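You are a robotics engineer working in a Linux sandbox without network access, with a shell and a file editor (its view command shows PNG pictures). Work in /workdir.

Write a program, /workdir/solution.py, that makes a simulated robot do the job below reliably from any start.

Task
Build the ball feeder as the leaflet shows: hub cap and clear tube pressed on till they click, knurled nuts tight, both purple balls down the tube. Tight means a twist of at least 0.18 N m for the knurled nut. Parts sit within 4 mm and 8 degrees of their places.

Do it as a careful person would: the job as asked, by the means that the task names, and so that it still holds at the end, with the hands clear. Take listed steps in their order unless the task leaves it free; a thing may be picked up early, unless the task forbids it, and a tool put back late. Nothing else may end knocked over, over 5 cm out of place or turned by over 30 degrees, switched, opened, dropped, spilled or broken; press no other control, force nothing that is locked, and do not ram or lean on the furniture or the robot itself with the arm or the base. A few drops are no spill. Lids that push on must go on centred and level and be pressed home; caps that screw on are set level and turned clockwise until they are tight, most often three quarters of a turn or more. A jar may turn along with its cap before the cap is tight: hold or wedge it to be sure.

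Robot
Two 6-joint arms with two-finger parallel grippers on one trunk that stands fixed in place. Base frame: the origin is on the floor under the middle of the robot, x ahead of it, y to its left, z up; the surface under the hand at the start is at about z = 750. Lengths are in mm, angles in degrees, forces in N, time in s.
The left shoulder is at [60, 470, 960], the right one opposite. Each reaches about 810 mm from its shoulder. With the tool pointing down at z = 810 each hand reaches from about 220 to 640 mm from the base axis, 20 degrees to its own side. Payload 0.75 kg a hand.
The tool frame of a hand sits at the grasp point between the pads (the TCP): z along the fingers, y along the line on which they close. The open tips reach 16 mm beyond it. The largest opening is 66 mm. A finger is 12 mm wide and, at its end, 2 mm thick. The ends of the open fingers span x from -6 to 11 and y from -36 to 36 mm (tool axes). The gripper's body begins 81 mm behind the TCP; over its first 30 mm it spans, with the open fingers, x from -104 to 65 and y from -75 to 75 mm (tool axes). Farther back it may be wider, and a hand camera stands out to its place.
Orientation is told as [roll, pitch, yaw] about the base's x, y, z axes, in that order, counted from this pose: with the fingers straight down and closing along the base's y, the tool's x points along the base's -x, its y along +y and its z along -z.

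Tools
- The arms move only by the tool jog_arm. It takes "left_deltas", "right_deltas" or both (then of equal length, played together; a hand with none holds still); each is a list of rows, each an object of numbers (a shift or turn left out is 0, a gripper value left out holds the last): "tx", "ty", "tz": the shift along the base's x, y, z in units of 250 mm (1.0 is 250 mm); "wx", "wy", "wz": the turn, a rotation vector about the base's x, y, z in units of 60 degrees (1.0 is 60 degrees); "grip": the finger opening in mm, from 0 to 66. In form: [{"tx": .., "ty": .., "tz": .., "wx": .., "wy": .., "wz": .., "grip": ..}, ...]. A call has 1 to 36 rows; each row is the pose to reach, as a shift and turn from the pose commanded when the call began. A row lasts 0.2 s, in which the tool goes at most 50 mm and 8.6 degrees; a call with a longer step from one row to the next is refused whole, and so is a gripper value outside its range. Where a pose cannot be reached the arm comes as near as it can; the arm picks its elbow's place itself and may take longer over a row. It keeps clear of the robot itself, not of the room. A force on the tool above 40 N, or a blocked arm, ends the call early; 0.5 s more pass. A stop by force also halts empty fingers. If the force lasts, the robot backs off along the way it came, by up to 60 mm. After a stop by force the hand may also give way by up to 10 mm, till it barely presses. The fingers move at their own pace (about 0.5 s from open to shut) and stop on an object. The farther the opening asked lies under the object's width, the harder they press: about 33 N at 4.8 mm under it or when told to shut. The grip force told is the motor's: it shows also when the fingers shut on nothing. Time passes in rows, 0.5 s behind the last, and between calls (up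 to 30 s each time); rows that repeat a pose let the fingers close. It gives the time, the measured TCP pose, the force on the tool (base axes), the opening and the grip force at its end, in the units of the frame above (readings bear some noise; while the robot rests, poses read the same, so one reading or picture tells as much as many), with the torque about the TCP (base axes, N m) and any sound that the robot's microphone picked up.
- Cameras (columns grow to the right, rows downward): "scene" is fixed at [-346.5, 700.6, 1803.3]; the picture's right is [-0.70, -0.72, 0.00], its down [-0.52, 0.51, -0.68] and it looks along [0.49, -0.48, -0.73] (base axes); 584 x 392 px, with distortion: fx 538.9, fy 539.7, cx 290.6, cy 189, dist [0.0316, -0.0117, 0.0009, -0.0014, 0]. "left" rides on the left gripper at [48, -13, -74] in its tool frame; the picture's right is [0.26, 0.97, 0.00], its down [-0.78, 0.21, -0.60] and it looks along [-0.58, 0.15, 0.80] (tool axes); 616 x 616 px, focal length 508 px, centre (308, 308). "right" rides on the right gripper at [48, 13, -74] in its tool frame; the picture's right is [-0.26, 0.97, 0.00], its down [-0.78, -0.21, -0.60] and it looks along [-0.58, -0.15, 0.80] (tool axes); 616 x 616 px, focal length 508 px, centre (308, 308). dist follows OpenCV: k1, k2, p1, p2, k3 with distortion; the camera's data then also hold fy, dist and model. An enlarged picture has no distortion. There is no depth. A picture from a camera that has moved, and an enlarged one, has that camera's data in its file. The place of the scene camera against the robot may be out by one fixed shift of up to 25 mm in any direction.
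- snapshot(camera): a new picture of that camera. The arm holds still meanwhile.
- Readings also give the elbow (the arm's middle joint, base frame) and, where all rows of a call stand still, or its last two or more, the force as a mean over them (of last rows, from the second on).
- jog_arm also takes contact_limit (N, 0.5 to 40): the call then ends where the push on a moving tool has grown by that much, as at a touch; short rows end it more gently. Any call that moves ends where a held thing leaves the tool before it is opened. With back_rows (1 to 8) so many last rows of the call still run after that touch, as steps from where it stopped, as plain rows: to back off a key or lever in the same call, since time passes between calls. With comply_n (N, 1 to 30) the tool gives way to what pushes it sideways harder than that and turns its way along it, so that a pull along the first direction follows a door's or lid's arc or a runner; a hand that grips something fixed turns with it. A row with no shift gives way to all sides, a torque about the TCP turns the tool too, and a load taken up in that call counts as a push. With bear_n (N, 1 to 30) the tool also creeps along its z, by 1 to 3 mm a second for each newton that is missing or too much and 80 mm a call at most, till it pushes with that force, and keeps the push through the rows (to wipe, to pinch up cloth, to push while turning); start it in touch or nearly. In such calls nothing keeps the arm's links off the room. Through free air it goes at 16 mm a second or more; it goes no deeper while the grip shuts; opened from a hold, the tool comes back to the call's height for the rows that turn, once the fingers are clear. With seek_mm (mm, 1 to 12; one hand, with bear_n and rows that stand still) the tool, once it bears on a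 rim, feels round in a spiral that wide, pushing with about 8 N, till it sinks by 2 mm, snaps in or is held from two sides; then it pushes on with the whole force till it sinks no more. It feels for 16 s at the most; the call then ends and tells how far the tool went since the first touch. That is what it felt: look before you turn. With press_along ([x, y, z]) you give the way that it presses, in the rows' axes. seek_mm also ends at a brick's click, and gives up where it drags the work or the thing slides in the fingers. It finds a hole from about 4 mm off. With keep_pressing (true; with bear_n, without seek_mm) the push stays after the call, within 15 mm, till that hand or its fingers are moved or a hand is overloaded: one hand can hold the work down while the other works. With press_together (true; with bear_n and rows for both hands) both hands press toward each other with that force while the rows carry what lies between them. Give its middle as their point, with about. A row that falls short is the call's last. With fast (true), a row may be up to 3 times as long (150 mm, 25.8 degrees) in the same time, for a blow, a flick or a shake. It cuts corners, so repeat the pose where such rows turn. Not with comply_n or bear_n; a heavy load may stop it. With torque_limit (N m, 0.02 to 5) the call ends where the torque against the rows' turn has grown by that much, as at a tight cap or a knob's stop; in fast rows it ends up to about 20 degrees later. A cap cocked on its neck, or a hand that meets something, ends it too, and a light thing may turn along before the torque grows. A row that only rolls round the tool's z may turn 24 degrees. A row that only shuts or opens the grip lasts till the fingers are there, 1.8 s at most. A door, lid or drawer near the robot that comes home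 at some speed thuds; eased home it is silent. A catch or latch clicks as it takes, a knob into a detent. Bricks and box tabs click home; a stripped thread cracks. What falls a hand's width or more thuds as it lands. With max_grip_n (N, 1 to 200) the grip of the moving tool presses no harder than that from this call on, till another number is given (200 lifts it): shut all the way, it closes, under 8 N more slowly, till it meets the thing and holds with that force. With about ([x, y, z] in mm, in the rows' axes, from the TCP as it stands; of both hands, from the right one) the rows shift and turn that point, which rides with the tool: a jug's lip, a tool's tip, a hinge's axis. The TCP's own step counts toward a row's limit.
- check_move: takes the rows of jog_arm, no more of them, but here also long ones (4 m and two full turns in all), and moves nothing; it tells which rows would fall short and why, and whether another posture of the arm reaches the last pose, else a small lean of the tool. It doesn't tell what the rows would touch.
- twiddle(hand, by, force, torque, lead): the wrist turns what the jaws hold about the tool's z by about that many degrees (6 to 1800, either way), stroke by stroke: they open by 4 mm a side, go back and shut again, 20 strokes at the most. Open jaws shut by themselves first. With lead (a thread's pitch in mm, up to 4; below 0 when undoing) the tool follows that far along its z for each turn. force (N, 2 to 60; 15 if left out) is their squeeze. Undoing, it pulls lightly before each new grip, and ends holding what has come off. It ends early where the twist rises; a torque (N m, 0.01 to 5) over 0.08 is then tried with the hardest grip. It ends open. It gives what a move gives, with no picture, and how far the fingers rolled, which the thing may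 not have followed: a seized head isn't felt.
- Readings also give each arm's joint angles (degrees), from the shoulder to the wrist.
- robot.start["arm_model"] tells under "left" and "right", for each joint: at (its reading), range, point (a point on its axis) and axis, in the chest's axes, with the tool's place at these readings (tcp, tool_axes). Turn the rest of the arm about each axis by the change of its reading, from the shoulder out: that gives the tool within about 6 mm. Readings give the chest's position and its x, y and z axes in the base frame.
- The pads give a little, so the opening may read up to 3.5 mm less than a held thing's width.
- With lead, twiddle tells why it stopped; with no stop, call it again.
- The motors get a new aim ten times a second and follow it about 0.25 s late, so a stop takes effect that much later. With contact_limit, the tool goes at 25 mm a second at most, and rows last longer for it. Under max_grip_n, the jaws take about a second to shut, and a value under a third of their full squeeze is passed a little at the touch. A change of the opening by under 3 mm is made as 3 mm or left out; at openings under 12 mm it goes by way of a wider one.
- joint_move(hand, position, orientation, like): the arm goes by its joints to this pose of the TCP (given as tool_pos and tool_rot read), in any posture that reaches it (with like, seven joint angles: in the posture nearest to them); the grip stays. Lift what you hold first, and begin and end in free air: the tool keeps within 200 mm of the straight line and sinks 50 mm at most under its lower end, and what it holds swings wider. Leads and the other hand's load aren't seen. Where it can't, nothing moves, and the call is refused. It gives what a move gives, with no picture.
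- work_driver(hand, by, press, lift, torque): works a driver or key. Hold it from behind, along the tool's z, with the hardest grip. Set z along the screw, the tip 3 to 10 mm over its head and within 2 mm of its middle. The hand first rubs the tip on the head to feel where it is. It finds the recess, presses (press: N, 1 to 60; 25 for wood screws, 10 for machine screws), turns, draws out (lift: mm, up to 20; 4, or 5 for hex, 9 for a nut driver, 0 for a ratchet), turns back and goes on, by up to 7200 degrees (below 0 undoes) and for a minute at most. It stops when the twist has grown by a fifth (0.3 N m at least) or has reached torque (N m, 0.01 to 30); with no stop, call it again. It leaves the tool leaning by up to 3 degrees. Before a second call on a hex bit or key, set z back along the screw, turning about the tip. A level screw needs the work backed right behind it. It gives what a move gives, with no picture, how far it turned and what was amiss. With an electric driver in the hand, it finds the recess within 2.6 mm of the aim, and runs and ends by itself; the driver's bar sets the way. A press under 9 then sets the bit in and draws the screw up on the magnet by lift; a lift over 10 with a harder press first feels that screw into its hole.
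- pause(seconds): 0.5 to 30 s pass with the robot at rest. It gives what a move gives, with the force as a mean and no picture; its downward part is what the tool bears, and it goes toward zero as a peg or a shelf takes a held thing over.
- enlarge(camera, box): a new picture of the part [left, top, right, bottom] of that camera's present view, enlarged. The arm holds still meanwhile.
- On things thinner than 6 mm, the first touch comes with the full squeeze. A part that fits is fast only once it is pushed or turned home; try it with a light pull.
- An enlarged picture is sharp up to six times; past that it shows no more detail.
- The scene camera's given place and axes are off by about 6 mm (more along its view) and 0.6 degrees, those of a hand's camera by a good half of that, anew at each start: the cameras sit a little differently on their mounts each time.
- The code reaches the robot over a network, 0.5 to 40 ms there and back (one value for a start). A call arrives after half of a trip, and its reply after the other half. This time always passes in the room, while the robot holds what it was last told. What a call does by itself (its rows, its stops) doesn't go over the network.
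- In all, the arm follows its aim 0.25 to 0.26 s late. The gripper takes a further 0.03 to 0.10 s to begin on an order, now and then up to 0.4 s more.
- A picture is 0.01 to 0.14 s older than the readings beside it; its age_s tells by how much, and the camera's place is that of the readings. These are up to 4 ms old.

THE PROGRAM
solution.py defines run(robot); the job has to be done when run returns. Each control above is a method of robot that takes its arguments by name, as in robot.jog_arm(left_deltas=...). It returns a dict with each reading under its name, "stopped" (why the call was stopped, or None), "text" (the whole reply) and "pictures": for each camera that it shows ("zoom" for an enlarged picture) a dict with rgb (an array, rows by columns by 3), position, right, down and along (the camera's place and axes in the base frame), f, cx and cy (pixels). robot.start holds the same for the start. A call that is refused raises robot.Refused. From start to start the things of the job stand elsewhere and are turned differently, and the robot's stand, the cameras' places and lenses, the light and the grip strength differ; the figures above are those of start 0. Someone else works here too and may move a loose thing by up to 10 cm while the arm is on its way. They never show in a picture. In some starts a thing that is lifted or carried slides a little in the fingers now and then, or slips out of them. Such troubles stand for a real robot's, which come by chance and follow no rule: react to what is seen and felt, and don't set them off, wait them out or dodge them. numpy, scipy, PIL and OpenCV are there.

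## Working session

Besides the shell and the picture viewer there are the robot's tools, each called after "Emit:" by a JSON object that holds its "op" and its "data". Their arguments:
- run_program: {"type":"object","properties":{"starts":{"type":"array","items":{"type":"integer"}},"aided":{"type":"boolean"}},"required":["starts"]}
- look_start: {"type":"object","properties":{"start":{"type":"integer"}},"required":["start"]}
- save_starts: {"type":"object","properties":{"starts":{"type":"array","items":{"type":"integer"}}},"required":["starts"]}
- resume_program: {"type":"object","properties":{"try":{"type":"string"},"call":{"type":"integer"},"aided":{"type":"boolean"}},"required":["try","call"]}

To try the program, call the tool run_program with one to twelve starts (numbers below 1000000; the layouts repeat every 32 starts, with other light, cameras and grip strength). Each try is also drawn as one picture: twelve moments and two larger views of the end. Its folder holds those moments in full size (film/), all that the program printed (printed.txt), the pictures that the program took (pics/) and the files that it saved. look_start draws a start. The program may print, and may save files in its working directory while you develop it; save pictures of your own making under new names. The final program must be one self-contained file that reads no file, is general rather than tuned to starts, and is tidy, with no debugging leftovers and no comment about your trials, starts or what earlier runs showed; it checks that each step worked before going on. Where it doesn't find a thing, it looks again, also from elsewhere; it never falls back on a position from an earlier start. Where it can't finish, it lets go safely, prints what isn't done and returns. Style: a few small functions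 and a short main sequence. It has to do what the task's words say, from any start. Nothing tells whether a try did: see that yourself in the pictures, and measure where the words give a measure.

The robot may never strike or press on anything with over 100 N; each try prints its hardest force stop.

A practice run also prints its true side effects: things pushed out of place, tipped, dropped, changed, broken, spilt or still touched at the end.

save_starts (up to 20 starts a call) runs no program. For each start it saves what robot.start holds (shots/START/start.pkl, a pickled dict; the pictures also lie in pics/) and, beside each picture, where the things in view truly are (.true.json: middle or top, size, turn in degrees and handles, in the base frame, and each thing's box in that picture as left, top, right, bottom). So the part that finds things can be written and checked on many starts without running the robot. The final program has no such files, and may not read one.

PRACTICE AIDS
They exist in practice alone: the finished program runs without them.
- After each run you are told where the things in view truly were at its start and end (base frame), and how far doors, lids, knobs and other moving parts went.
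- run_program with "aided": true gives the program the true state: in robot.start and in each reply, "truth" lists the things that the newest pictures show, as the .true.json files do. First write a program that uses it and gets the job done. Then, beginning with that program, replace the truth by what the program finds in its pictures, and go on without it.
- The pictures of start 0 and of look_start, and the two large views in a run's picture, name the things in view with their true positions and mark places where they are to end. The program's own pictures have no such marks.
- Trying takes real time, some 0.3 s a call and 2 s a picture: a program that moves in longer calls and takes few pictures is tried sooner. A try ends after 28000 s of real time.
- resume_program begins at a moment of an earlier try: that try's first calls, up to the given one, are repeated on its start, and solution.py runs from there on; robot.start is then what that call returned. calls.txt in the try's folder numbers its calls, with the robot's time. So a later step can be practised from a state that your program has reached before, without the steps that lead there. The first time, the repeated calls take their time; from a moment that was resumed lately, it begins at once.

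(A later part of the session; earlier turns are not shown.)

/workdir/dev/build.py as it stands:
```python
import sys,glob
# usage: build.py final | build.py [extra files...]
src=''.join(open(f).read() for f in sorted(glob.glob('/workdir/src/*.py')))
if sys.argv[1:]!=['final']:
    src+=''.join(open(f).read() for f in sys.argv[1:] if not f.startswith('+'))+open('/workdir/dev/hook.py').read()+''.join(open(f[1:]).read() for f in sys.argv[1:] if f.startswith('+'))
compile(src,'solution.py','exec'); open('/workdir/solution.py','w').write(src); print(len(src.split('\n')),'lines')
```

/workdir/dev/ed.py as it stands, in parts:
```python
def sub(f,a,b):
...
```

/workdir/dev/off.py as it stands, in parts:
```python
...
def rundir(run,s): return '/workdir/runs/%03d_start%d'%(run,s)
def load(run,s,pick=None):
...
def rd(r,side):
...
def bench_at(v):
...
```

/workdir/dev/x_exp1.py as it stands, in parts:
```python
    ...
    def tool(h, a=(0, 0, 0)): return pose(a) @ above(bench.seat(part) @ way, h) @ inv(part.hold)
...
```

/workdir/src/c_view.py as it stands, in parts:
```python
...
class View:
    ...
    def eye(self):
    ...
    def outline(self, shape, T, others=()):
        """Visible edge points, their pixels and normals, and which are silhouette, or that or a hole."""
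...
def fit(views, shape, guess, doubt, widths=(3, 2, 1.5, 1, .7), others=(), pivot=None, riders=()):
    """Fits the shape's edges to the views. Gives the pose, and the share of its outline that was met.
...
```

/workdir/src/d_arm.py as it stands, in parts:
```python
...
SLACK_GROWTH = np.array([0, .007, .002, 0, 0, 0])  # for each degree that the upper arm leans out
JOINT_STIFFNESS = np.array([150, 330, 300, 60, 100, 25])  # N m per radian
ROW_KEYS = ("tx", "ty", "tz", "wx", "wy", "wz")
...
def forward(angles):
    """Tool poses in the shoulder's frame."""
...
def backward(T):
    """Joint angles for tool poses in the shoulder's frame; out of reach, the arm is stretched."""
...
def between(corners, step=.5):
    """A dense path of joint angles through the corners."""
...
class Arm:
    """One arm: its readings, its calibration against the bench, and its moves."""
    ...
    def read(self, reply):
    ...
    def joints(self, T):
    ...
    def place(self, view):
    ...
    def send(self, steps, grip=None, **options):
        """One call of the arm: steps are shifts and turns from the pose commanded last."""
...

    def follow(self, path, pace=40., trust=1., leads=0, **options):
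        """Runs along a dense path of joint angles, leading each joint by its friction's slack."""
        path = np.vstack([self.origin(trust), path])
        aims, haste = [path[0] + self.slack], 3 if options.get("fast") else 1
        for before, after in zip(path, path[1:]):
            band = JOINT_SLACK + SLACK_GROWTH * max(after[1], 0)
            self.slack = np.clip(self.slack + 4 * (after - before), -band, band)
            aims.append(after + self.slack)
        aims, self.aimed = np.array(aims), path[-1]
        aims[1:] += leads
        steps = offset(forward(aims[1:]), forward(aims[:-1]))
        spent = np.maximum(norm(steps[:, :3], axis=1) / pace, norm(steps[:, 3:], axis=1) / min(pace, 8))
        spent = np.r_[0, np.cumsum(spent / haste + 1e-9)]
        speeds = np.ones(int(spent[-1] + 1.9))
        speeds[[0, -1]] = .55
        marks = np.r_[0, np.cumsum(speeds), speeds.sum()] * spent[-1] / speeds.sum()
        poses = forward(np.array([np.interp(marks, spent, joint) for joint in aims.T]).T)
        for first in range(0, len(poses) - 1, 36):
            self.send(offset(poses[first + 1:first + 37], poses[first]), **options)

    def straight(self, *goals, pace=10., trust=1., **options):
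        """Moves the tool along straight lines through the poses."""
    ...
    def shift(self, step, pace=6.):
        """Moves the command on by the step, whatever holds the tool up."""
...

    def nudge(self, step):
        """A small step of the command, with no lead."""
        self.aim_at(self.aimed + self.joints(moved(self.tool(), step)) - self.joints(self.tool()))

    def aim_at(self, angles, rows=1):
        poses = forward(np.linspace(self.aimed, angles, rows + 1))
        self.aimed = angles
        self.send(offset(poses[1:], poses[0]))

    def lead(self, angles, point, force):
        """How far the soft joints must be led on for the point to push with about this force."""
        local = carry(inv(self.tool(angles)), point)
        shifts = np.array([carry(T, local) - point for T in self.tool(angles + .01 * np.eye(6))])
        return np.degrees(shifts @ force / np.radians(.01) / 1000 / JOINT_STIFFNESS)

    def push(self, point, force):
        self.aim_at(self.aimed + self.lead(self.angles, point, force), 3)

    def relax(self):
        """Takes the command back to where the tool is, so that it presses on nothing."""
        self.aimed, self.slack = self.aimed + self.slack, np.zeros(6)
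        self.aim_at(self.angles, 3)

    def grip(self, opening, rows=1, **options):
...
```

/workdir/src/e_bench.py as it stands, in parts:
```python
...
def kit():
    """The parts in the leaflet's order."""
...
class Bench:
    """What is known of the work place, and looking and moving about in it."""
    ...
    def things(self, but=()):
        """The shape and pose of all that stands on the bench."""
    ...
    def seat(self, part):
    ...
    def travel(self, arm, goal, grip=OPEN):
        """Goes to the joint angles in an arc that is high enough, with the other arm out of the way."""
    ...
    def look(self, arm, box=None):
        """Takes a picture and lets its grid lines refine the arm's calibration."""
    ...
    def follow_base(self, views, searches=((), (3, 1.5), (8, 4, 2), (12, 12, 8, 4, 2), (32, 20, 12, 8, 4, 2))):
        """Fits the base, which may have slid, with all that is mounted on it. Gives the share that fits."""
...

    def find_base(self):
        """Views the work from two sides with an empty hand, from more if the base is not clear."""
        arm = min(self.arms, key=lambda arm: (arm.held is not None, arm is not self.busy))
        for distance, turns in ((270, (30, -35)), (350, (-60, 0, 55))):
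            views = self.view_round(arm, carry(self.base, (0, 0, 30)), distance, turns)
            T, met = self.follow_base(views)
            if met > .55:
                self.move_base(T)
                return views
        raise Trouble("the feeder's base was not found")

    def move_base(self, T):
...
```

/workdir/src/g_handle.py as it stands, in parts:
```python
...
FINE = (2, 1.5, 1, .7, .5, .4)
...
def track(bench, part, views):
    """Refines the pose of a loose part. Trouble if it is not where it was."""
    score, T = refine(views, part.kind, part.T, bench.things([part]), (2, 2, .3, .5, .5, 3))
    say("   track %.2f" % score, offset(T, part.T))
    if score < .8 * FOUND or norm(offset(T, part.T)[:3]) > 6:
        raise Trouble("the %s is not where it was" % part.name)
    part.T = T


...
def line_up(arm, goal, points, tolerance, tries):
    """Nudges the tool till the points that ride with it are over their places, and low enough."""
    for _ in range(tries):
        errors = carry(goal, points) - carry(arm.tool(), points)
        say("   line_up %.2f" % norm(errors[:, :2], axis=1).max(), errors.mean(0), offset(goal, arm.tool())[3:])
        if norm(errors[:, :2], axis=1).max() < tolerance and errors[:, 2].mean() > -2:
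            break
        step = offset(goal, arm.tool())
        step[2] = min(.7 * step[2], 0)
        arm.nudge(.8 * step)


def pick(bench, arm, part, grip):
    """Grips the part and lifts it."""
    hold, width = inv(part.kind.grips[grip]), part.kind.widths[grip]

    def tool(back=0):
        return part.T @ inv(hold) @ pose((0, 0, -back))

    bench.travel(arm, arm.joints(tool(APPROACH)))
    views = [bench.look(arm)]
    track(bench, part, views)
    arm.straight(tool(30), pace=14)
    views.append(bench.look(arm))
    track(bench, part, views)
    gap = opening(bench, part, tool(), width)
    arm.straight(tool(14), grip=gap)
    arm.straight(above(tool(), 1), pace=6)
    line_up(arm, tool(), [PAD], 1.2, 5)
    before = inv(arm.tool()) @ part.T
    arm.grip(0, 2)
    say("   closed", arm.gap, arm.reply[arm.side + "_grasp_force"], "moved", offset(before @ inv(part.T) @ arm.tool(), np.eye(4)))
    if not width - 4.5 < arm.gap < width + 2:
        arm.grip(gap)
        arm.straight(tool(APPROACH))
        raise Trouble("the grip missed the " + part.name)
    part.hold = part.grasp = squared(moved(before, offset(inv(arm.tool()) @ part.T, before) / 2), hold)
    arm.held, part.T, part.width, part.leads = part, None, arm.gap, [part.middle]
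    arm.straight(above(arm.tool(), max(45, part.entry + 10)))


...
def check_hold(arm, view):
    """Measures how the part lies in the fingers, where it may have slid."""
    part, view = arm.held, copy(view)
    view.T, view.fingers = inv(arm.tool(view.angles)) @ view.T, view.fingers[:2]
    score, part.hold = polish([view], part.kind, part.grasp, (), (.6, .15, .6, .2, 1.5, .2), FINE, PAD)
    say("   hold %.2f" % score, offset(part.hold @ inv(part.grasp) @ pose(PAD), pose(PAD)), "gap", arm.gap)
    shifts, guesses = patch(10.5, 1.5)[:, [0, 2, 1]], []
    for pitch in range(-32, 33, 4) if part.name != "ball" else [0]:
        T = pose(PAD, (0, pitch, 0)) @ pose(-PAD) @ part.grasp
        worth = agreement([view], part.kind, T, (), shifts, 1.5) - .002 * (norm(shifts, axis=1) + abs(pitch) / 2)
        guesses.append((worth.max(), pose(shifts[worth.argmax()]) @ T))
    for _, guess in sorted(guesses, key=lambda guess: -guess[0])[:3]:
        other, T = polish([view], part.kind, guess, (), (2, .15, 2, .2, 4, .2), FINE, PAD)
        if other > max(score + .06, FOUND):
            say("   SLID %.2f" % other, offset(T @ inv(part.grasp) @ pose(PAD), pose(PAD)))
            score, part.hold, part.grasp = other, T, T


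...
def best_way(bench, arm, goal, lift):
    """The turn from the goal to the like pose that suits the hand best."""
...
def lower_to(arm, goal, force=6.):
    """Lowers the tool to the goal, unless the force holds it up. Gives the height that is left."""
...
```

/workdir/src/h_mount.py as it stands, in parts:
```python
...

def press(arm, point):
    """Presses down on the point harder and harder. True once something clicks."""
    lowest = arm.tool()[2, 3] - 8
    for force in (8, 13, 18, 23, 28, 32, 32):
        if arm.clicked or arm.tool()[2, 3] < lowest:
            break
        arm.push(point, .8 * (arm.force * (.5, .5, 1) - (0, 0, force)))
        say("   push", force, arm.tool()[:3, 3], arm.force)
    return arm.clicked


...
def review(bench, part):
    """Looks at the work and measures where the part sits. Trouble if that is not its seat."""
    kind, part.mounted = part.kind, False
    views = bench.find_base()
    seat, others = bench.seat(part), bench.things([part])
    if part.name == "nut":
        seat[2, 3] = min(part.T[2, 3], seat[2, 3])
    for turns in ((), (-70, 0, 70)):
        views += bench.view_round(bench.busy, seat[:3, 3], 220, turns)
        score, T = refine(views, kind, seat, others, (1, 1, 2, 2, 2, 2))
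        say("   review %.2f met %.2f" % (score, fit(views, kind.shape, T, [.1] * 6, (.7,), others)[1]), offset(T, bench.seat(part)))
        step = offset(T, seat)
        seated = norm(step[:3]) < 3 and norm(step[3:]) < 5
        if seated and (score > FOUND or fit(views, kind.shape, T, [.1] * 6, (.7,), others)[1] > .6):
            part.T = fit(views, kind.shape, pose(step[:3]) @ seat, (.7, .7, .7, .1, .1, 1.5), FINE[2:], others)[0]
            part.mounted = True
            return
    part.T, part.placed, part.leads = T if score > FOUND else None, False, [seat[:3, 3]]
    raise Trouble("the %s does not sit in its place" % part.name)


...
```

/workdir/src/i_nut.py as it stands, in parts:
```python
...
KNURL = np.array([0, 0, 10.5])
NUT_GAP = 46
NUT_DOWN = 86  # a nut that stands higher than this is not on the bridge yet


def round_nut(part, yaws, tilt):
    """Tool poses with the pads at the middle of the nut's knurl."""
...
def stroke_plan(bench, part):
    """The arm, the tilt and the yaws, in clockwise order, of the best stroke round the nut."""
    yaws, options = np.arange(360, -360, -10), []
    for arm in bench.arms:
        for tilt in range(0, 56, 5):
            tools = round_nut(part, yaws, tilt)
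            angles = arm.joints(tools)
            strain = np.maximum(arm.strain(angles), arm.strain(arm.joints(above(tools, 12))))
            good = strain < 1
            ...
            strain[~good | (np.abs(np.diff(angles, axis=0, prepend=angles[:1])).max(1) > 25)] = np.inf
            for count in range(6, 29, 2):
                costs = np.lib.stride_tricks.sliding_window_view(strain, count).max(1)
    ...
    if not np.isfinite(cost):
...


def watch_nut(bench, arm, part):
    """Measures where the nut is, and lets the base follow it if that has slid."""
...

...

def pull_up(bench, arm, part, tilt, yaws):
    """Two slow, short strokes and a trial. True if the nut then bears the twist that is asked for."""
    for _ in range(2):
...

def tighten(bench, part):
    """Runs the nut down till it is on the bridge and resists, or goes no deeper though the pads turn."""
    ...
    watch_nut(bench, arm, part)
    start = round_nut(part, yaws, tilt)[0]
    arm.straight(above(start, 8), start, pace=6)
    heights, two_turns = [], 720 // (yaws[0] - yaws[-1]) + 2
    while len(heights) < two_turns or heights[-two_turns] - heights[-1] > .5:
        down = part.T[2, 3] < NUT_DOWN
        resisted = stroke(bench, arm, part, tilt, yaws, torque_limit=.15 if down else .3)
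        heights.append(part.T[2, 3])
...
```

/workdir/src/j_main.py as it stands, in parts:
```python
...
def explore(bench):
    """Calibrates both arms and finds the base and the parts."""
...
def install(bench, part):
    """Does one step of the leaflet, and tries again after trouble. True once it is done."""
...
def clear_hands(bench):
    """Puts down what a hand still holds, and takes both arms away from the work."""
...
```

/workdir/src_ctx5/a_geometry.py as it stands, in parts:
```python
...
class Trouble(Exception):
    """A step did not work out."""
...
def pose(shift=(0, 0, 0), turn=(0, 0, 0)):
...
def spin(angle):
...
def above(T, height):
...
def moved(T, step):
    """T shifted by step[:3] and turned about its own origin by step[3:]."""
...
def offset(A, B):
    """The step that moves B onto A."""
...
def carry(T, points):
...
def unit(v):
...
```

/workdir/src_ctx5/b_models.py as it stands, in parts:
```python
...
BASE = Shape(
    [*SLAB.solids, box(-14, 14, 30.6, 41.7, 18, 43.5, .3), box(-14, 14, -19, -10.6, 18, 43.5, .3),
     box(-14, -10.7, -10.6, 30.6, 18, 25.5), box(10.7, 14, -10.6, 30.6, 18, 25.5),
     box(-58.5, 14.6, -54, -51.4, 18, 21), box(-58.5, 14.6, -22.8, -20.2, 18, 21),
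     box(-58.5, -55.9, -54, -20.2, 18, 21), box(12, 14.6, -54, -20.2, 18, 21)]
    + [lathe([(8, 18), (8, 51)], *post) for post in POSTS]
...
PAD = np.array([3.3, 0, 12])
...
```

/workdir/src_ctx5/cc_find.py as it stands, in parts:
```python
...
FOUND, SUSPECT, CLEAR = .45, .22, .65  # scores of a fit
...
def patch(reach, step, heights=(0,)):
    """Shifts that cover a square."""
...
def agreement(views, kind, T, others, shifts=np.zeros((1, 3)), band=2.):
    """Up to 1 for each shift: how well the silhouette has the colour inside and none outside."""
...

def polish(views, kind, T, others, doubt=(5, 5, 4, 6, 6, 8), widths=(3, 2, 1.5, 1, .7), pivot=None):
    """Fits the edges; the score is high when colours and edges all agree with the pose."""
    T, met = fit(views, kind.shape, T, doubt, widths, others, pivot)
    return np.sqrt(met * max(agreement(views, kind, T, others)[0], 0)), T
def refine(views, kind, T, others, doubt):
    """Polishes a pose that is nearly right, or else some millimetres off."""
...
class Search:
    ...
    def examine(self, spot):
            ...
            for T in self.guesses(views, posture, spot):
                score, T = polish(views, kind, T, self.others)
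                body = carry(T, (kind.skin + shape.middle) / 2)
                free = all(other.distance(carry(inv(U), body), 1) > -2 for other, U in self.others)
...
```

```bash
cd /workdir && export OMP_NUM_THREADS=1 && ls -d runs/019* && cat dev/t16.py && cat > dev/t17.py <<'E'
exec(open('/workdir/dev/off.py').read())
class R:
    pass
for d in sorted(glob.glob('/workdir/runs/019_start*')):
    rec=pickle.load(open(d+'/rec.pkl','rb')); st=pickle.loads(rec['states'][-1][1])
    for n,name,kw,r in rec['calls']:
        if 'comply_n' in kw:
            side='left' if 'left_deltas' in kw else 'right'; a=Arm.__new__(Arm); a.__dict__.update(st['arms'][side=='right'])
            prev=[c for c in rec['calls'] if c[0]==n-1][0][3]; a.angles=backward(rd(prev,side))
            P0=forward(a.angles); middle=P0[:3,:3].T@kw['about']; m=carry(a.tool(),middle)
            last=kw[side+'_deltas'][-1]; sweep=norm([last[k] for k in('wx','wy','wz')])*60
            path=a.joints(np.array([pose(m)@spin(-x)@pose(-m)@a.tool() for x in np.linspace(0,sweep,10)])); P=forward(path)
            drift=np.array([carry(p,middle)-carry(P0,middle) for p in P])
            A=(P[1:,:3,:3]-P[0,:3,:3]).reshape(-1,3); b=(P[0,:3,3]-P[1:,:3,3]).ravel(); pv=middle+np.linalg.lstsq(A,b-A@middle,rcond=.1)[0]
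            d2=np.array([carry(p,pv)-carry(P0,pv) for p in P])
            print(d[-8:],n,'sweep %.0f'%sweep,'drift end',drift[-1],'pivot shift',pv-middle,'resid',np.abs(d2).max(0),'rows',len(kw[side+'_deltas']), 'turned %.1f'%norm(offset(rd(r,side),P0)[3:]), r[side+'_ft_torque'])
E
python3 dev/t17.py
```

```text
runs/019_start12
runs/019_start14
runs/019_start2
runs/019_start6
exec(open('/workdir/dev/off.py').read())
def say(*a): pass
K=kit(); out={}
for s in map(int,sys.argv[2:]):
    def pick(k,r):
        if r.get('held') is None: return False
        T=r['tool']@r['parts'][r['held']][1]; return norm(T[:2,3]-r['base'][:2,3])<85 and T[2,3]>15
    rec,V=load(int(sys.argv[1]),s,pick); cnt={}
    for v in V:
        h=v.rec['held']; cnt[h]=cnt.get(h,0)+1
        if cnt[h]>3: continue
        b=bench_at(v); b.parts[h].T=None; b.parts[h].mounted=False
        v.fingers.append((K[h].kind.shape,inv(v.T)@v.rec['tool']@v.rec['parts'][h][1]))
        n=len(v.outline(BASE,b.base,b.things()[1:])[0]); T,met=b.follow_base([v],[()])
        out.setdefault(K[h].name,[]).append('%d:%d/%.2f/%.1f'%(s,n,met,norm(offset(T,b.base)[:2])))
for k in out: print(k,' '.join(out[k]))
_start12 309 sweep 110 drift end [ 0.32 -1.74  2.09] pivot shift [ 0.54 -0.75 -0.11] resid [0.17 0.21 2.1 ] rows 15 turned 110.3 [-0.09, -0.19, 0.03]
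_start12 337 sweep 110 drift end [ 0.29 -1.78  2.17] pivot shift [ 0.58 -0.75 -0.11] resid [0.18 0.22 2.17] rows 15 turned 110.3 [-0.07, -0.35, 0.02]
_start12 365 sweep 110 drift end [ 0.29 -1.93  2.34] pivot shift [ 0.64 -0.81 -0.13] resid [0.2  0.23 2.34] rows 15 turned 110.1 [0.03, -0.14, 0.07]
_start12 393 sweep 110 drift end [ 0.32 -1.97  2.26] pivot shift [ 0.65 -0.83 -0.13] resid [0.2  0.22 2.26] rows 15 turned 110.9 [-0.07, -0.23, 0.03]
_start12 421 sweep 111 drift end [ 0.32 -2.15  2.39] pivot shift [ 0.72 -0.91 -0.14] resid [0.23 0.24 2.39] rows 15 turned 110.3 [0.05, -0.05, 0.03]
_start14 260 sweep 110 drift end [-1.78  1.5  -3.38] pivot shift [ 0.23  1.36 -0.05] resid [0.15 0.16 3.37] rows 15 turned 109.7 [0.02, -0.21, 0.01]
_start14 288 sweep 110 drift end [-1.86  1.6  -3.43] pivot shift [ 0.22  1.44 -0.05] resid [0.15 0.15 3.42] rows 15 turned 110.2 [-0.02, -0.34, 0.02]
_start14 316 sweep 110 drift end [-1.9   1.65 -3.47] pivot shift [ 0.22  1.49 -0.05] resid [0.15 0.15 3.46] rows 15 turned 109.7 [0.11, -0.14, 0.05]
_start14 344 sweep 110 drift end [-1.86  1.62 -3.3 ] pivot shift [ 0.21  1.46 -0.05] resid [0.14 0.14 3.29] rows 15 turned 110.5 [-0.02, -0.33, 0.03]
_start14 373 sweep 110 drift end [-2.02  1.67 -3.5 ] pivot shift [ 0.27  1.54 -0.05] resid [0.15 0.15 3.49] rows 15 turned 110.0 [-0.04, -0.35, 0.05]
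9_start2 318 sweep 110 drift end [1.59 0.25 1.59] pivot shift [-0.55 -0.82  0.09] resid [0.07 0.24 1.59] rows 15 turned 109.3 [-0.02, -0.24, 0.02]
9_start2 346 sweep 110 drift end [1.6  0.25 1.59] pivot shift [-0.55 -0.82  0.09] resid [0.07 0.24 1.59] rows 15 turned 108.9 [-0.03, -0.22, 0.01]
9_start2 374 sweep 110 drift end [1.56 0.24 1.54] pivot shift [-0.54 -0.81  0.09] resid [0.07 0.24 1.54] rows 15 turned 109.2 [0.04, -0.24, 0.03]
9_start2 402 sweep 110 drift end [1.61 0.24 1.54] pivot shift [-0.56 -0.84  0.09] resid [0.08 0.24 1.55] rows 15 turned 109.6 [0.1, -0.22, 0.05]
9_start2 430 sweep 110 drift end [1.6  0.24 1.52] pivot shift [-0.55 -0.84  0.09] resid [0.07 0.24 1.53] rows 15 turned 109.1 [0.03, -0.16, 0.05]
9_start6 269 sweep 51 drift end [ 0.74 -5.07 10.74] pivot shift [ 3.44 -3.92 -2.87] resid [ 0.76  0.68 10.48] rows 7 turned 51.6 [0.03, -0.24, 0.04]
9_start6 300 sweep 51 drift end [ 0.84 -5.44 11.07] pivot shift [ 3.64 -4.25 -3.11] resid [ 0.83  0.69 10.78] rows 7 turned 51.5 [0.04, -0.21, 0.04]
9_start6 328 sweep 51 drift end [ 0.88 -5.38 10.97] pivot shift [ 3.56 -4.27 -3.02] resid [ 0.8   0.69 10.7 ] rows 7 turned 51.3 [-0.03, -0.18, 0.08]
9_start6 357 sweep 51 drift end [ 0.85 -5.54 11.01] pivot shift [ 3.72 -4.37 -3.17] resid [ 0.85  0.66 10.72] rows 7 turned 51.5 [0.06, -0.21, 0.07]
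9_start6 387 sweep 51 drift end [ 0.97 -5.67 11.03] pivot shift [ 3.78 -4.55 -3.18] resid [ 0.86  0.65 10.74] rows 7 turned 51.5 [0.01, -0.18, 0.1]
```

```bash
cd /workdir && export OMP_NUM_THREADS=1 && cp -r src src_ctx6 && timeout 500 python3 dev/t16.py 18 1 6 10 12 14 | cut -c1-420; grep -h "track" runs/018_start*/log.txt | awk '{print $4}' | sort | tr '\n' ' '
```

```text
servo 1:244/0.97/0.2 1:276/1.00/0.2 1:270/0.98/0.2 6:791/0.88/0.3 6:826/0.88/0.1 10:296/0.83/0.5 10:334/0.90/0.2 10:305/0.94/0.2 12:228/0.86/0.3 12:267/0.83/0.5 12:250/0.86/0.4 14:415/0.91/0.4 14:421/0.91/0.2
chute 1:509/0.89/0.3 1:522/0.84/0.1 1:499/0.87/0.2 6:488/0.90/0.4 6:418/0.89/0.2 6:418/0.87/0.1 10:134/0.88/0.3 10:125/0.86/0.1 12:185/0.86/0.2 12:206/0.85/0.4 12:215/0.86/0.3 14:130/0.97/0.2 14:80/0.98/0.2 14:149/0.97/0.1
shelf 1:42/0.98/0.5 1:54/0.98/0.1 1:55/0.98/0.4 6:167/0.89/0.7 6:175/0.82/0.2 10:149/0.79/0.5 10:149/0.83/0.1 12:44/0.98/0.3 12:50/0.98/0.2 12:49/0.98/0.1 14:222/0.86/0.4 14:225/0.87/0.2 14:220/0.87/0.0
wheel 1:0/0.92/0.0 1:6/0.94/0.1 6:0/0.00/0.0 6:0/0.00/0.0 6:0/0.00/0.0 10:0/0.00/0.0 10:0/0.00/0.0 10:0/0.00/0.0 12:22/0.86/0.3 12:14/0.96/0.3 14:4/0.00/0.0 14:0/0.00/0.0 14:0/0.00/0.0
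cap 1:224/0.77/0.1 1:212/0.76/0.0 6:178/0.87/0.1 6:157/0.86/0.4 10:34/0.77/1.1 10:43/0.79/0.4 12:184/0.91/0.0 12:143/0.92/0.1 12:141/0.89/0.0
bridge 1:20/0.72/0.9 1:20/0.78/0.1 6:2/0.75/0.5 6:23/0.66/0.0 10:15/0.72/1.0 10:33/0.79/0.3 12:78/0.89/0.2 12:55/0.89/0.1
nut 1:196/0.80/0.3 1:174/0.80/0.2 1:240/0.56/0.3 1:402/0.72/0.3 1:421/0.68/0.3 6:64/0.74/0.4 6:55/0.71/0.4 6:59/0.72/0.4 6:46/0.71/0.6 6:500/0.53/0.7 6:43/0.70/0.6 10:10/0.53/1.0 10:491/0.83/0.5 10:423/0.68/0.4 10:60/0.50/0.6 10:521/0.75/0.6 10:423/0.61/0.7 12:107/0.88/0.1 12:103/0.93/0.3 12:103/0.91/0.1 12:149/0.69/1.0 12:408/0.76/0.5 12:459/0.63/0.3
tube 1:15/0.67/4.0 1:15/0.78/2.0 1:15/0.62/1.9 6:62/0.65/0.7 6:417/0.55/0.8 6:457/0.71/0.8 10:100/0.59/1.3 10:349/0.56/1.8 10:389/0.83/0.4
ball 1:14/0.59/1.3 1:14/0.80/1.1 1:14/0.51/0.2 1:14/0.79/0.7 1:14/0.50/0.1 10:8/0.73/0.7 10:12/0.72/0.1 10:8/0.70/0.2 10:339/0.75/0.9 10:438/0.77/0.8
0.39 0.40 0.49 0.51 0.52 0.53 0.55 0.55 0.57 0.63 0.64 0.68 0.69 0.70 0.70 0.72 0.72 0.73 0.73 0.74 0.74 0.74 0.74 0.74 0.75 0.75 0.75 0.75 0.75 0.75 0.75 0.76 0.76 0.76 0.76 0.76 0.77 0.77 0.77 0.77 0.77 0.77 0.78 0.78 0.78 0.79 0.79 0.79 0.79 0.80 0.80 0.80 0.80 0.80 0.80 0.80 0.81 0.81 0.81 0.82 0.82 0.82 0.83 0.83 0.83 0.84 0.84 0.84 0.84 0.84 0.84 0.85 0.85 0.85 0.85 0.85 0.85 0.85 0.85 0.85 0.86 0.86 0.86 0.86 0.86 0.86 0.86 0.86 0.86 0.86 0.87 0.87 0.88 0.88 0.88 0.88 0.88 0.89 0.89 0.89 0.90 0.90 0.90 0.90 0.91 0.91 0.92 0.92 0.92 0.92 0.93 0.93 0.93 0.94 
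```

```bash
cd /workdir && export OMP_NUM_THREADS=1 && cat > dev/t18.py <<'E'
exec(open('/workdir/dev/off.py').read())
def say(*a): pass
K=kit(); out={}
for s in map(int,sys.argv[2:]):
    L=[l.split() for l in open(rundir(int(sys.argv[1]),s)+'/log.txt',errors='replace') if ' track ' in l]; ns={int(l[0]):l[3] for l in L}
    rec,V=load(int(sys.argv[1]),s,lambda k,r:r['n'] in ns); prev=None
    for v in V:
        b=bench_at(v); pad=carry(v.rec['tool'],(0,0,60)); p=min((p for p in b.parts if p.T is not None),key=lambda p:norm(p.middle-pad))
        if prev is not None and v.rec['n']-prev.rec['n']<4:
            sc,T=refine([prev,v],p.kind,p.T,b.things([p]),(2,2,.3,.5,.5,3))
            out.setdefault(p.name,[]).append('%d:%.2f(%.2f,%.2f)'%(s,sc,*[agreement([w],p.kind,T,b.things([p]))[0] for w in (prev,v)]))
        prev=v
for k in out: print(k,' '.join(out[k]))
E
timeout 500 python3 dev/t18.py 18 1 2 6 10 12 14
```

```text
servo 1:0.78(0.62,0.60) 2:0.85(0.73,0.72) 6:0.75(0.48,0.68) 6:0.76(0.68,0.67) 10:0.80(0.70,0.75) 10:0.84(0.73,0.74) 12:0.53(0.30,0.27) 14:0.81(0.66,0.73)
chute 1:0.90(0.80,0.79) 1:0.92(0.74,0.73) 2:0.91(0.73,0.73) 6:0.86(0.80,0.80) 6:0.92(0.75,0.79) 10:0.93(0.81,0.80) 10:0.88(0.71,0.72) 12:0.92(0.74,0.74) 14:0.91(0.77,0.75) 14:0.86(0.73,0.74)
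shelf 1:0.86(0.59,0.60) 2:0.85(0.56,0.58) 6:0.84(0.58,0.56) 10:0.84(0.56,0.58) 12:0.86(0.59,0.60) 14:0.85(0.54,0.58)
wheel 1:0.87(0.74,0.76) 2:0.84(0.72,0.59) 6:0.55(0.30,0.28) 10:0.80(0.63,0.63) 12:0.68(0.44,0.43) 14:0.89(0.74,0.73)
cap 1:0.51(0.82,0.00) 1:0.92(0.77,0.79) 6:0.88(0.77,0.75) 10:0.88(0.83,0.82) 12:0.90(0.82,0.81)
bridge 1:0.86(0.75,0.75) 6:0.81(0.79,0.79) 10:0.83(0.79,0.79) 12:0.85(0.66,0.67)
nut 1:0.89(0.75,0.77) 1:0.79(0.78,0.77) 6:0.77(0.70,0.72) 6:0.57(0.40,0.34) 10:0.80(0.73,0.79) 10:0.76(0.73,0.69) 12:0.80(0.66,0.64) 12:0.80(0.68,0.65) 12:0.39(0.37,0.32)
tube 1:0.79(0.57,0.63) 6:0.79(0.72,0.64) 10:0.86(0.76,0.77)
ball 1:0.77(0.56,0.60) 1:0.93(0.81,0.81) 10:0.83(0.77,0.79) 10:0.94(0.81,0.81) 10:0.88(0.77,0.79) 10:0.93(0.81,0.81)
```

```bash
cd /workdir && cat > dev/e7.py <<'E'
exec(open('dev/ed.py').read())
# --- arm
sub('d_arm.py','''    def follow(self, path, pace=40., trust=1., leads=0, **options):
        """Runs along a dense path of joint angles, leading each joint by its friction's slack."""
''','''    def follow(self, path, pace=40., trust=1., led=1, **options):
        """Runs along a dense path of joint angles, leading the led joints by their friction's slack."""
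''')
sub('d_arm.py','self.slack + 4 * (after - before), -band','self.slack + 4 * led * (after - before), -band')
sub('d_arm.py','''        aims[1:] += leads
''','')
sub('d_arm.py','''    def nudge(self, step):
        """A small step of the command, with no lead."""
        self.aim_at(self.aimed + self.joints(moved(self.tool(), step)) - self.joints(self.tool()))

    def aim_at(self, angles, rows=1):
        poses = forward(np.linspace(self.aimed, angles, rows + 1))
        self.aimed = angles
        self.send(offset(poses[1:], poses[0]))

    def lead(self, angles, point, force):
        """How far the soft joints must be led on for the point to push with about this force."""
        local = carry(inv(self.tool(angles)), point)
        shifts = np.array([carry(T, local) - point for T in self.tool(angles + .01 * np.eye(6))])
        return np.degrees(shifts @ force / np.radians(.01) / 1000 / JOINT_STIFFNESS)

    def push(self, point, force):
        self.aim_at(self.aimed + self.lead(self.angles, point, force), 3)

    def relax(self):
        """Takes the command back to where the tool is, so that it presses on nothing."""
        self.aimed, self.slack = self.aimed + self.slack, np.zeros(6)
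        self.aim_at(self.angles, 3)
''','''    def correct(self, step):
        """Shifts the tool by a small step. It goes up and down for it, since joints at rest stick."""
        aim = moved(self.tool(self.aimed), step)
        self.straight(above(aim, 10), aim, pace=5, trust=0, led=PITCH_JOINTS)

    def aim_at(self, angles, grip=None):
        poses = forward(np.linspace(self.aimed, angles, 4))
        self.aimed = angles
        self.send(offset(poses[1:], poses[0]), grip)

    def push(self, point, force, grip=None):
        """Leads the soft joints on, so that the point pushes harder by about this force."""
        local = carry(inv(self.tool()), point)
        shifts = np.array([carry(T, local) - point for T in self.tool(self.angles + .01 * np.eye(6))])
        self.aim_at(self.aimed + np.degrees(shifts @ force / np.radians(.01) / 1000 / JOINT_STIFFNESS), grip)

    def relax(self):
        """Takes the command back to where the tool is, so that it presses on nothing."""
        self.aimed, self.slack = self.aimed + self.slack, np.zeros(6)
        self.aim_at(self.angles)
''')
sub('d_arm.py','''JOINT_STIFFNESS =''','''PITCH_JOINTS = np.array([0, 1, 1, 0, 1, 0])
JOINT_STIFFNESS =''')
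# --- bench
sub('e_bench.py','''    def find_base(self):''','''    def check_base(self, view):
        """Lets the base follow a view that shows it well. False if the view speaks against its pose."""
        if len(view.outline(BASE, self.base, self.things()[1:])[0]) < 100:
            return True
        T, met = self.follow_base([view], [()])
        if met > .72:
            self.move_base(T)
        return met > .45

    def find_base(self):''')
# --- find
sub('cc_find.py','''                score, T = polish(views, kind, T, self.others)
''','''                flat, tilted = (polish(views, kind, T, self.others, (5, 5, 4, a, a, 8)) for a in (.3, 6))
                score, T = tilted if tilted[0] > flat[0] + .05 else flat
''')
sub('cc_find.py','doubt=(5, 5, 4, 6, 6, 8), widths','doubt, widths')
# --- handle
sub('g_handle.py','''    score, T = refine(views, part.kind, part.T, bench.things([part]), (2, 2, .3, .5, .5, 3))
    say("   track %.2f" % score, offset(T, part.T))
    if score < .8 * FOUND or norm(offset(T, part.T)[:3]) > 6:
''','''    others = bench.things([part])
    score, T = refine(views, part.kind, part.T, others, (2, 2, .3, .5, .5, 3))
    say("   track %.2f" % score, offset(T, part.T))
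    newest = agreement(views[-1:], part.kind, T, others)[0]
    if score < .8 * FOUND or newest < .15 or norm(offset(T, part.T)[:3]) > 6:
''')
sub('g_handle.py','''    """Nudges the tool till''','''    """Corrects the tool's pose till''')
sub('g_handle.py','''        step = offset(goal, arm.tool())
        step[2] = min(.7 * step[2], 0)
        arm.nudge(.8 * step)
''','''        arm.correct(.8 * offset(goal, arm.tool()))
''')
sub('g_handle.py','line_up(arm, tool(), [PAD], 1.2, 5)','line_up(arm, tool(), [PAD], 1.2, 3)')
sub('g_handle.py','''        if other > max(score + .06, FOUND):
            say("   SLID %.2f" % other, offset(T @ inv(part.grasp) @ pose(PAD), pose(PAD)))
            score, part.hold, part.grasp = other, T, T
''','''        slides.append((other - .005 * norm(offset(T, part.grasp)[3:]), T))
    other, T = max(slides, key=lambda slide: slide[0])
    say("   other %.2f" % other)
    if other > max(score + .12, FOUND):
        say("   SLID %.2f" % other, offset(T @ inv(part.grasp) @ pose(PAD), pose(PAD)))
        part.hold = part.grasp = T
''')
sub('g_handle.py','shifts, guesses = patch(10.5, 1.5)[:, [0, 2, 1]], []','shifts, guesses, slides = patch(10.5, 1.5)[:, [0, 2, 1]], [], []')
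# --- mount
s=open('src/h_mount.py').read()
a,b=s.index('AIMS ='),s.index('def press')
s=s[:a]+'''# Rounds of tries to get a part in: how far beside the seat's middle each one aims.
AIMS = [[(0, 0)] * 3, [(0, 0), (.9, 0), (-.5, .8), (-.5, -.8)],
        [(0, 0), (1.1, 1.1), (-1.1, 1.1), (-1.1, -1.1), (1.1, -1.1)]]


def check_both(bench, arm):
    """Looks at the held part and the work below it. False if the work has moved."""
    view = bench.look(arm)
    check_hold(arm, view)
    arm.place(view)
    return bench.check_base(view)


def hover(bench, arm, part):
    """Brings the part over its seat. Gives the turn that it goes in with."""
    for sure in (False, True):
        way = best_way(bench, arm, bench.seat(part), part.entry + 30)
        bench.travel(arm, arm.joints(above(bench.seat(part) @ way, part.entry + 30) @ inv(part.hold)))
        if check_both(bench, arm) or sure:
            return way
        bench.find_base()


def slide_in(bench, arm, part, way, aim):
    """Lowers the part into its seat as far as it slides. False if it met a rim and was lifted again."""
    def tool(height):
        return pose((*aim, height)) @ bench.seat(part) @ way @ inv(part.hold)

    arm.straight(tool(part.entry + 16), pace=7)
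    check_both(bench, arm)
    arm.straight(tool(part.entry + 4), pace=4)
    ends = np.outer((-1, 1), (part.kind.shape.high[0] * (not part.kind.round), 0, 0))
    line_up(arm, tool(part.entry + 4), carry(part.hold @ inv(way), ends), .5, 5)
    arm.aimed = arm.angles
    entered = part.entry == 0 or lower_to(arm, tool(max(part.entry - 4, 0)), 7.5) < 1.5
    if entered and lower_to(arm, tool(0), 7.5) < 3.5:
        say("   left %.1f" % (arm.tool() - tool(0))[2, 3], arm.force)
        return True
    say("   RIM", offset(arm.tool() @ part.hold, tool(0) @ part.hold), aim)
    arm.relax()
    arm.straight(above(arm.tool(), 12), tool(part.entry + 26))
    return False


def insert(bench, arm, part):
    """Tries to slide the part in, and measures the work anew after each round of tries."""
    for aims in AIMS:
        way = hover(bench, arm, part)
        if any(slide_in(bench, arm, part, way, aim) for aim in aims):
            return
        bench.find_base()
    raise Trouble("the %s does not go in" % part.name)


'''+s[b:]
a,b=s.index('        score, T = refine(views, kind, seat, others, (1, 1, 2'),s.index('    part.T, part.placed, part.leads = T if')
s=s[:a]+'''        score, T = refine(views, kind, seat, others, (1, 1, 2, 2, 2, 2))
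        step = offset(T, seat)
        seated = norm(step[:3]) < 3 and norm(step[3:]) < 5
        upright, met = fit(views, kind.shape, pose(step[:3] * seated) @ seat, (.7, .7, .7, .1, .1, 1.5),
                           FINE[1:4], others)
        say("   review %.2f met %.2f" % (score, met), offset(T, bench.seat(part)), offset(upright, bench.seat(part)))
        if seated if score > FOUND else met > .5:
            part.T, part.mounted = upright, True
            return
'''+s[b:]
open('src/h_mount.py','w').write(s)
# --- nut
s=open('src/i_nut.py').read()
a,b=s.index('def watch_nut'),s.index('def tighten')
s=s[:a]+'''def follow_nut(bench, part, shift):
    """Notes that the nut has shifted so, and the base with it."""
    bench.move_base(pose(shift * (1, 1, 0)) @ bench.base)
    part.T = above(part.T, shift[2])


def watch_nut(bench, arm, part):
    """Measures where the nut is."""
    score, T = refine([bench.look(arm)], part.kind, part.T, (), (2, 2, 1, .2, .2, .2))
    say("   nut %.2f" % score, T[:3, 3], "pad off", carry(inv(arm.tool()) @ T, KNURL) - PAD)
    if score < FOUND:
        raise Trouble("the nut is out of sight")
    follow_nut(bench, part, T[:3, 3] - part.T[:3, 3])


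def turn(arm, middle, sweep, rate, **options):
    """Turns the hand clockwise about the upright through its point, bearing down. True if it was resisted."""
    tool = arm.tool()
    axis = pose(carry(tool, middle))
    turns = np.linspace(0, sweep, int(sweep / rate) + 2)
    poses = forward(arm.joints(np.array([axis @ spin(-a) @ inv(axis) @ tool for a in turns])))
    swings = (poses[1:] - poses[0])[:, :3].reshape(-1, 4)
    pivot = middle - np.linalg.lstsq(swings[:, :3], swings @ np.r_[middle, 1], rcond=.1)[0]
    down = unit(offset(forward(arm.joints(above(tool, -5))), poses[0])[:3])
    try:
        arm.send(offset(poses[1:], poses[0]) * (0, 0, 0, 1, 1, 1), bear_n=8, press_along=down.tolist(),
                 about=(poses[0, :3, :3] @ pivot).tolist(), **options)
    except Resisted:
        return True
    finally:
        arm.aimed, arm.slack = arm.angles, np.zeros(6)
        say("   by %.1f" % offset(tool, arm.tool())[5], "pivot", pivot - middle)
    return offset(tool, arm.tool())[5] < sweep - 12


def draw_back(bench, arm, part, home):
    """Draws the work back by the gripped nut if the strokes have dragged it away."""
    way, before = (home - part.T[:3, 3]) * (1, 1, 0), arm.tool()
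    if norm(way) > DRAG:
        arm.straight(pose(way) @ before, pace=4)
        arm.relax()
        say("   drawn", way, offset(arm.tool(), before))
        follow_nut(bench, part, offset(arm.tool(), before)[:3] * (1, 1, 0))


def stroke(bench, arm, part, home, tilt, yaws, rate, **options):
    """Grips the nut, turns it through the yaws, lets go and swings back. True if it resisted."""
    watch_nut(bench, arm, part)
    start = round_nut(part, yaws[:1], tilt)[0]
    arm.straight(start, pace=5)
    line_up(arm, start, [PAD], 1.8, 2)
    middle = carry(inv(arm.tool()) @ part.T, KNURL) * (1, 0, 1)
    arm.grip(0)
    say("   gripped", arm.gap, arm.reply[arm.side + "_grasp_force"], arm.force, arm.torque, "moved", carry(arm.tool(), middle) - carry(part.T, KNURL))
    if arm.gap < 21:
        raise Trouble("the grip missed the nut")
    draw_back(bench, arm, part, home)
    resisted = turn(arm, middle, yaws[0] - yaws[-1], rate, **options)
    say("   turned", "RESISTED" * resisted, options, carry(arm.tool(), middle) - carry(part.T, KNURL), arm.force, arm.torque, "about nut %.2f" % (arm.torque + np.cross(arm.tool()[:3, 3] - carry(arm.tool(), middle), arm.force) / 1000)[2])
    arm.push(carry(arm.tool(), middle), (0, 0, max(arm.force[2] - 2, 0)), NUT_GAP)
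    say("   opened", arm.gap, carry(arm.tool(), middle) - carry(part.T, KNURL), arm.force)
    tools = round_nut(part, yaws, tilt)
    reached = max(2, norm(arm.joints(tools) - arm.angles, axis=1).argmin())
    back = [above(T, min(4.5 * k, 9)) for k, T in enumerate(tools[reached::-1])]
    arm.follow(between(arm.joints(np.array(back))), fast=True)
    return resisted


def pull_up(bench, arm, part, home, tilt, yaws):
    """Two slow, short strokes and a trial. True if the nut then bears the twist that is asked for."""
    for _ in range(2):
        stroke(bench, arm, part, home, tilt, yaws[:4], 2, torque_limit=.4)
    return stroke(bench, arm, part, home, tilt, yaws[:4], 1.5, torque_limit=.19)


'''+s[b:]
open('src/i_nut.py','w').write(s)
sub('i_nut.py','''    start = round_nut(part, yaws, tilt)[0]
    arm.straight(above(start, 8), start, pace=6)
    heights, two_turns = [], 720''','''    arm.straight(above(round_nut(part, yaws, tilt)[0], 9))
    home, heights, two_turns = part.T[:3, 3].copy(), [], 720''')
sub('i_nut.py','''stroke(bench, arm, part, tilt, yaws, torque_limit=.15 if down else .3)''','''stroke(bench, arm, part, home, tilt, yaws, 8, comply_n=2, torque_limit=.15 if down else .3)''')
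sub('i_nut.py','pull_up(bench, arm, part, tilt, yaws):\n            break','pull_up(bench, arm, part, home, tilt, yaws):\n            break')
sub('i_nut.py','range(6, 29, 2)','range(6, 19, 2)')
sub('i_nut.py','NUT_GAP = 46\n','NUT_GAP = 46\nDRAG = 12  # how far the strokes may drag the work\n')
E
python3 dev/e7.py && python3 dev/build.py && python3 dev/lint.py; grep -n "polish(" src/*.py | cut -c1-170; cat dev/mkres.py dev/x_nut.py | cut -c1-200; grep -n "=====" runs/018_start6/log.txt runs/018_start12/log.txt
```

```text
1866 lines
unused globals ['FINGER_ROOT', '_os', '_TRUTH', '_keep', 'a', 'b']
unused methods []
src/cc_find.py:54:def polish(views, kind, T, others, doubt, widths=(3, 2, 1.5, 1, .7), pivot=None):
src/cc_find.py:62:    results = [polish(views, kind, T, others, doubt)]
src/cc_find.py:64:        results.append(polish(views, kind, climb(views, kind, T, others), others, doubt))
src/cc_find.py:122:                flat, tilted = (polish(views, kind, T, self.others, (5, 5, 4, a, a, 8)) for a in (.3, 6))
src/g_handle.py:115:    score, part.hold = polish([view], part.kind, part.grasp, (), (.6, .15, .6, .2, 1.5, .2), FINE, PAD)
src/g_handle.py:123:        other, T = polish([view], part.kind, guess, (), (2, .15, 2, .2, 4, .2), FINE, PAD)
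# usage: mkres.py run start call  -> writes dev/state.py which gives _restore(robot)
import sys,pickle,base64,zlib
run,s,n=map(int,sys.argv[1:4]); rec=pickle.load(open('/workdir/runs/%03d_start%d/rec.pkl'%(run,s),'rb'))
st=[x for k,x in rec['states'] if k==n][-1]
open('/workdir/dev/state.py','w').write('''
import base64 as _b64, zlib as _zl
def _restore(robot):
    S = _pk.loads(_zl.decompress(_b64.b64decode(%r))); _N[0] = %d
    b = Bench.__new__(Bench); b.robot, b.parts, b.base, b.arms = robot, kit(), S['base'], []
    for p, v in zip(b.parts, S['parts']):
        if isinstance(v, dict): p.__dict__.update(v)
        else: p.T, p.hold, p.mounted = v
    for d in S['arms']:
        a = Arm.__new__(Arm); a.__dict__.update(d); a.robot = robot; a.reply = dict(text=''); a.held = None if d['held'] is None else b.parts[d['held']]; b.arms.append(a)
    b.__dict__.update(S.get('more', {})); b.busy = b.arms[S.get('busy', 0)]; say('bench', b)
    return b
'''%(base64.b64encode(zlib.compress(st)),n))

def _truth(bench, arm):
    arm.picture(); say('   truth', [(t['name'][:6], t['centre'], t['yaw'], t['tilt']) for t in _REC['calls'][-1][3].get('truth', []) if any(k in t['name'] for k in ('nut', 'base', 'tube', 'purple'))])
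def _seek(bench, arm, part, aside):
    way = hover(bench, arm, part)
    def tool(h, a=(0,0,0)): return pose(a) @ above(bench.seat(part) @ way, h) @ inv(part.hold)
    arm.straight(tool(part.entry + 13), pace=7); check_hold(arm, bench.look(arm))
    arm.straight(tool(part.entry + 6, aside), pace=5); line_up(arm, tool(part.entry + 4, aside), carry(part.hold, [(0,0,0)]), .6, 4); arm.aimed = arm.angles
    say('   before seek', offset(arm.tool() @ part.hold, bench.seat(part) @ way)[:3])
    down = forward(arm.joints(above(arm.tool(), -5)))[:3, 3] - forward(arm.angles)[:3, 3]
    try: arm.send(np.zeros((3, 6)), bear_n=8, seek_mm=4, press_along=unit(down).tolist())
    except Trouble as t: say('trouble', t)
    say('   after seek', offset(arm.tool() @ part.hold, bench.seat(part) @ way)[:3], arm.force, arm.clicked)
    arm.aimed = arm.angles
    for _ in range(4):
        if arm.force[2] < 2: break
        arm.push(arm.tool()[:3, 3], arm.force * (.5, .5, 1)); arm.aimed = arm.angles; say('   unload', arm.force)
    say('   after unload', offset(arm.tool() @ part.hold, bench.seat(part) @ way)[:3], arm.force)
    _truth(bench, arm)
    if not arm.clicked: arm.straight(above(arm.tool(), 35))
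def _run(robot):
    global stroke_plan
    bench = _restore(robot); P = bench.parts
    for a in bench.arms: a.clicked = False
    for p in P: p.leads = []
    for part in P[7:]:
        say('=====', part.name)
        arm = fetch(bench, part); arm.clicked = False
        if part.name != 'ball':
            _seek(bench, arm, part, (2, -1.5, 0))
        if not arm.clicked: insert(bench, arm, part)
        say('=====', 'inserted')
        if part.name == 'tube': say('   clicked', press(arm, bench.seat(part)[:3, 3]))
        let_go(bench, arm); review(bench, arm, part); _truth(bench, arm)
        if part.name == 'nut':
            say('=====', 'tighten')
            _sp = stroke_plan
            def stroke_plan(bench, part):
                a = bench.arms[1]; x, y = part.T[:2, 3] - a.calibration[12:14]; yaw = int(np.degrees(np.arctan2(y, x)) / 10) * 10
                yaws = np.arange(yaw + 50, yaw - 51, -10); say('strain', a.strain(a.joints(round_nut(part, yaws, 30))))
                return a, 30, yaws
            try: arm = tighten(bench, part)
            except Trouble as t: say('TROUBLE', t); arm = bench.arms[1]; arm.grip(NUT_GAP); arm.straight(above(arm.tool(), 40))
            _truth(bench, arm)
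            a, tilt, yaws = stroke_plan(bench, part); start = round_nut(part, yaws, tilt)[0]; a.straight(above(start, 8), start, pace=6)
            for k in range(2): stroke(bench, a, part, tilt, yaws[:5], pace=2); _truth(bench, a)
            a.straight(above(a.tool(), 40))
            review(bench, arm, part); _truth(bench, arm)
runs/018_start6/log.txt:21:  34   43.4 ===== servo
runs/018_start6/log.txt:62:  82  136.7 ===== chute
runs/018_start6/log.txt:168: 202  287.3 ===== chute
runs/018_start6/log.txt:207: 243  340.4 ===== shelf
runs/018_start6/log.txt:244: 277  391.0 ===== wheel
runs/018_start6/log.txt:285: 315  449.7 ===== cap
runs/018_start6/log.txt:323: 348  502.6 ===== bridge
runs/018_start6/log.txt:359: 380  546.6 ===== nut
runs/018_start6/log.txt:399: 421  602.0 ===== tighten
runs/018_start6/log.txt:685: 701 1018.7 ===== nut
runs/018_start6/log.txt:745: 753 1090.5 ===== tighten
runs/018_start6/log.txt:944: 944 1424.4 ===== tube
runs/018_start6/log.txt:1024:1015 1535.9 ===== tube
runs/018_start6/log.txt:1089:1116 1688.7 ===== tube
runs/018_start6/log.txt:1160:1230 1865.3 ===== tube
runs/018_start6/log.txt:1222:1326 2011.9 ===== tube
runs/018_start6/log.txt:1281:1418 2157.0 ===== tube
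runs/018_start6/log.txt:1355:1536 2345.8 ===== tube
runs/018_start12/log.txt:21:  34   46.5 ===== servo
runs/018_start12/log.txt:66:  80  123.0 ===== chute
runs/018_start12/log.txt:105: 120  183.6 ===== shelf
runs/018_start12/log.txt:154: 166  243.2 ===== wheel
runs/018_start12/log.txt:182: 195  291.6 ===== cap
runs/018_start12/log.txt:219: 231  346.2 ===== bridge
runs/018_start12/log.txt:250: 264  399.2 ===== nut
runs/018_start12/log.txt:290: 306  457.4 ===== tighten
runs/018_start12/log.txt:443: 452  758.1 ===== nut
runs/018_start12/log.txt:524: 523  867.9 ===== nut
runs/018_start12/log.txt:614: 607  979.0 ===== nut
runs/018_start12/log.txt:640: 645 1037.7 ===== nut
runs/018_start12/log.txt:651: 657 1056.4 ===== nut
runs/018_start12/log.txt:662: 669 1074.9 ===== nut
runs/018_start12/log.txt:685: 703 1127.6 ===== nut
```

```bash
cd /workdir && cat > dev/x_exp2.py <<'E'

def _run(robot):
    global DRAG
    bench = Bench(robot); say('bench', bench); explore(bench)
    k = int(robot.start['left_tool_pos'][0] * 10); P = bench.parts
    DRAG = 12 if k % 3 else 2; say('DRAG', DRAG, 'nut', k % 2)
    for p in (P[2], P[5], P[6 + k % 2]):
        if not install(bench, p): break
    clear_hands(bench)
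E
python3 dev/build.py +dev/x_exp2.py && python3 dev/lint.py
```

```text
1875 lines
unused globals ['FINGER_ROOT', '_os', '_TRUTH', '_keep', 'a', 'b']
unused methods []
```

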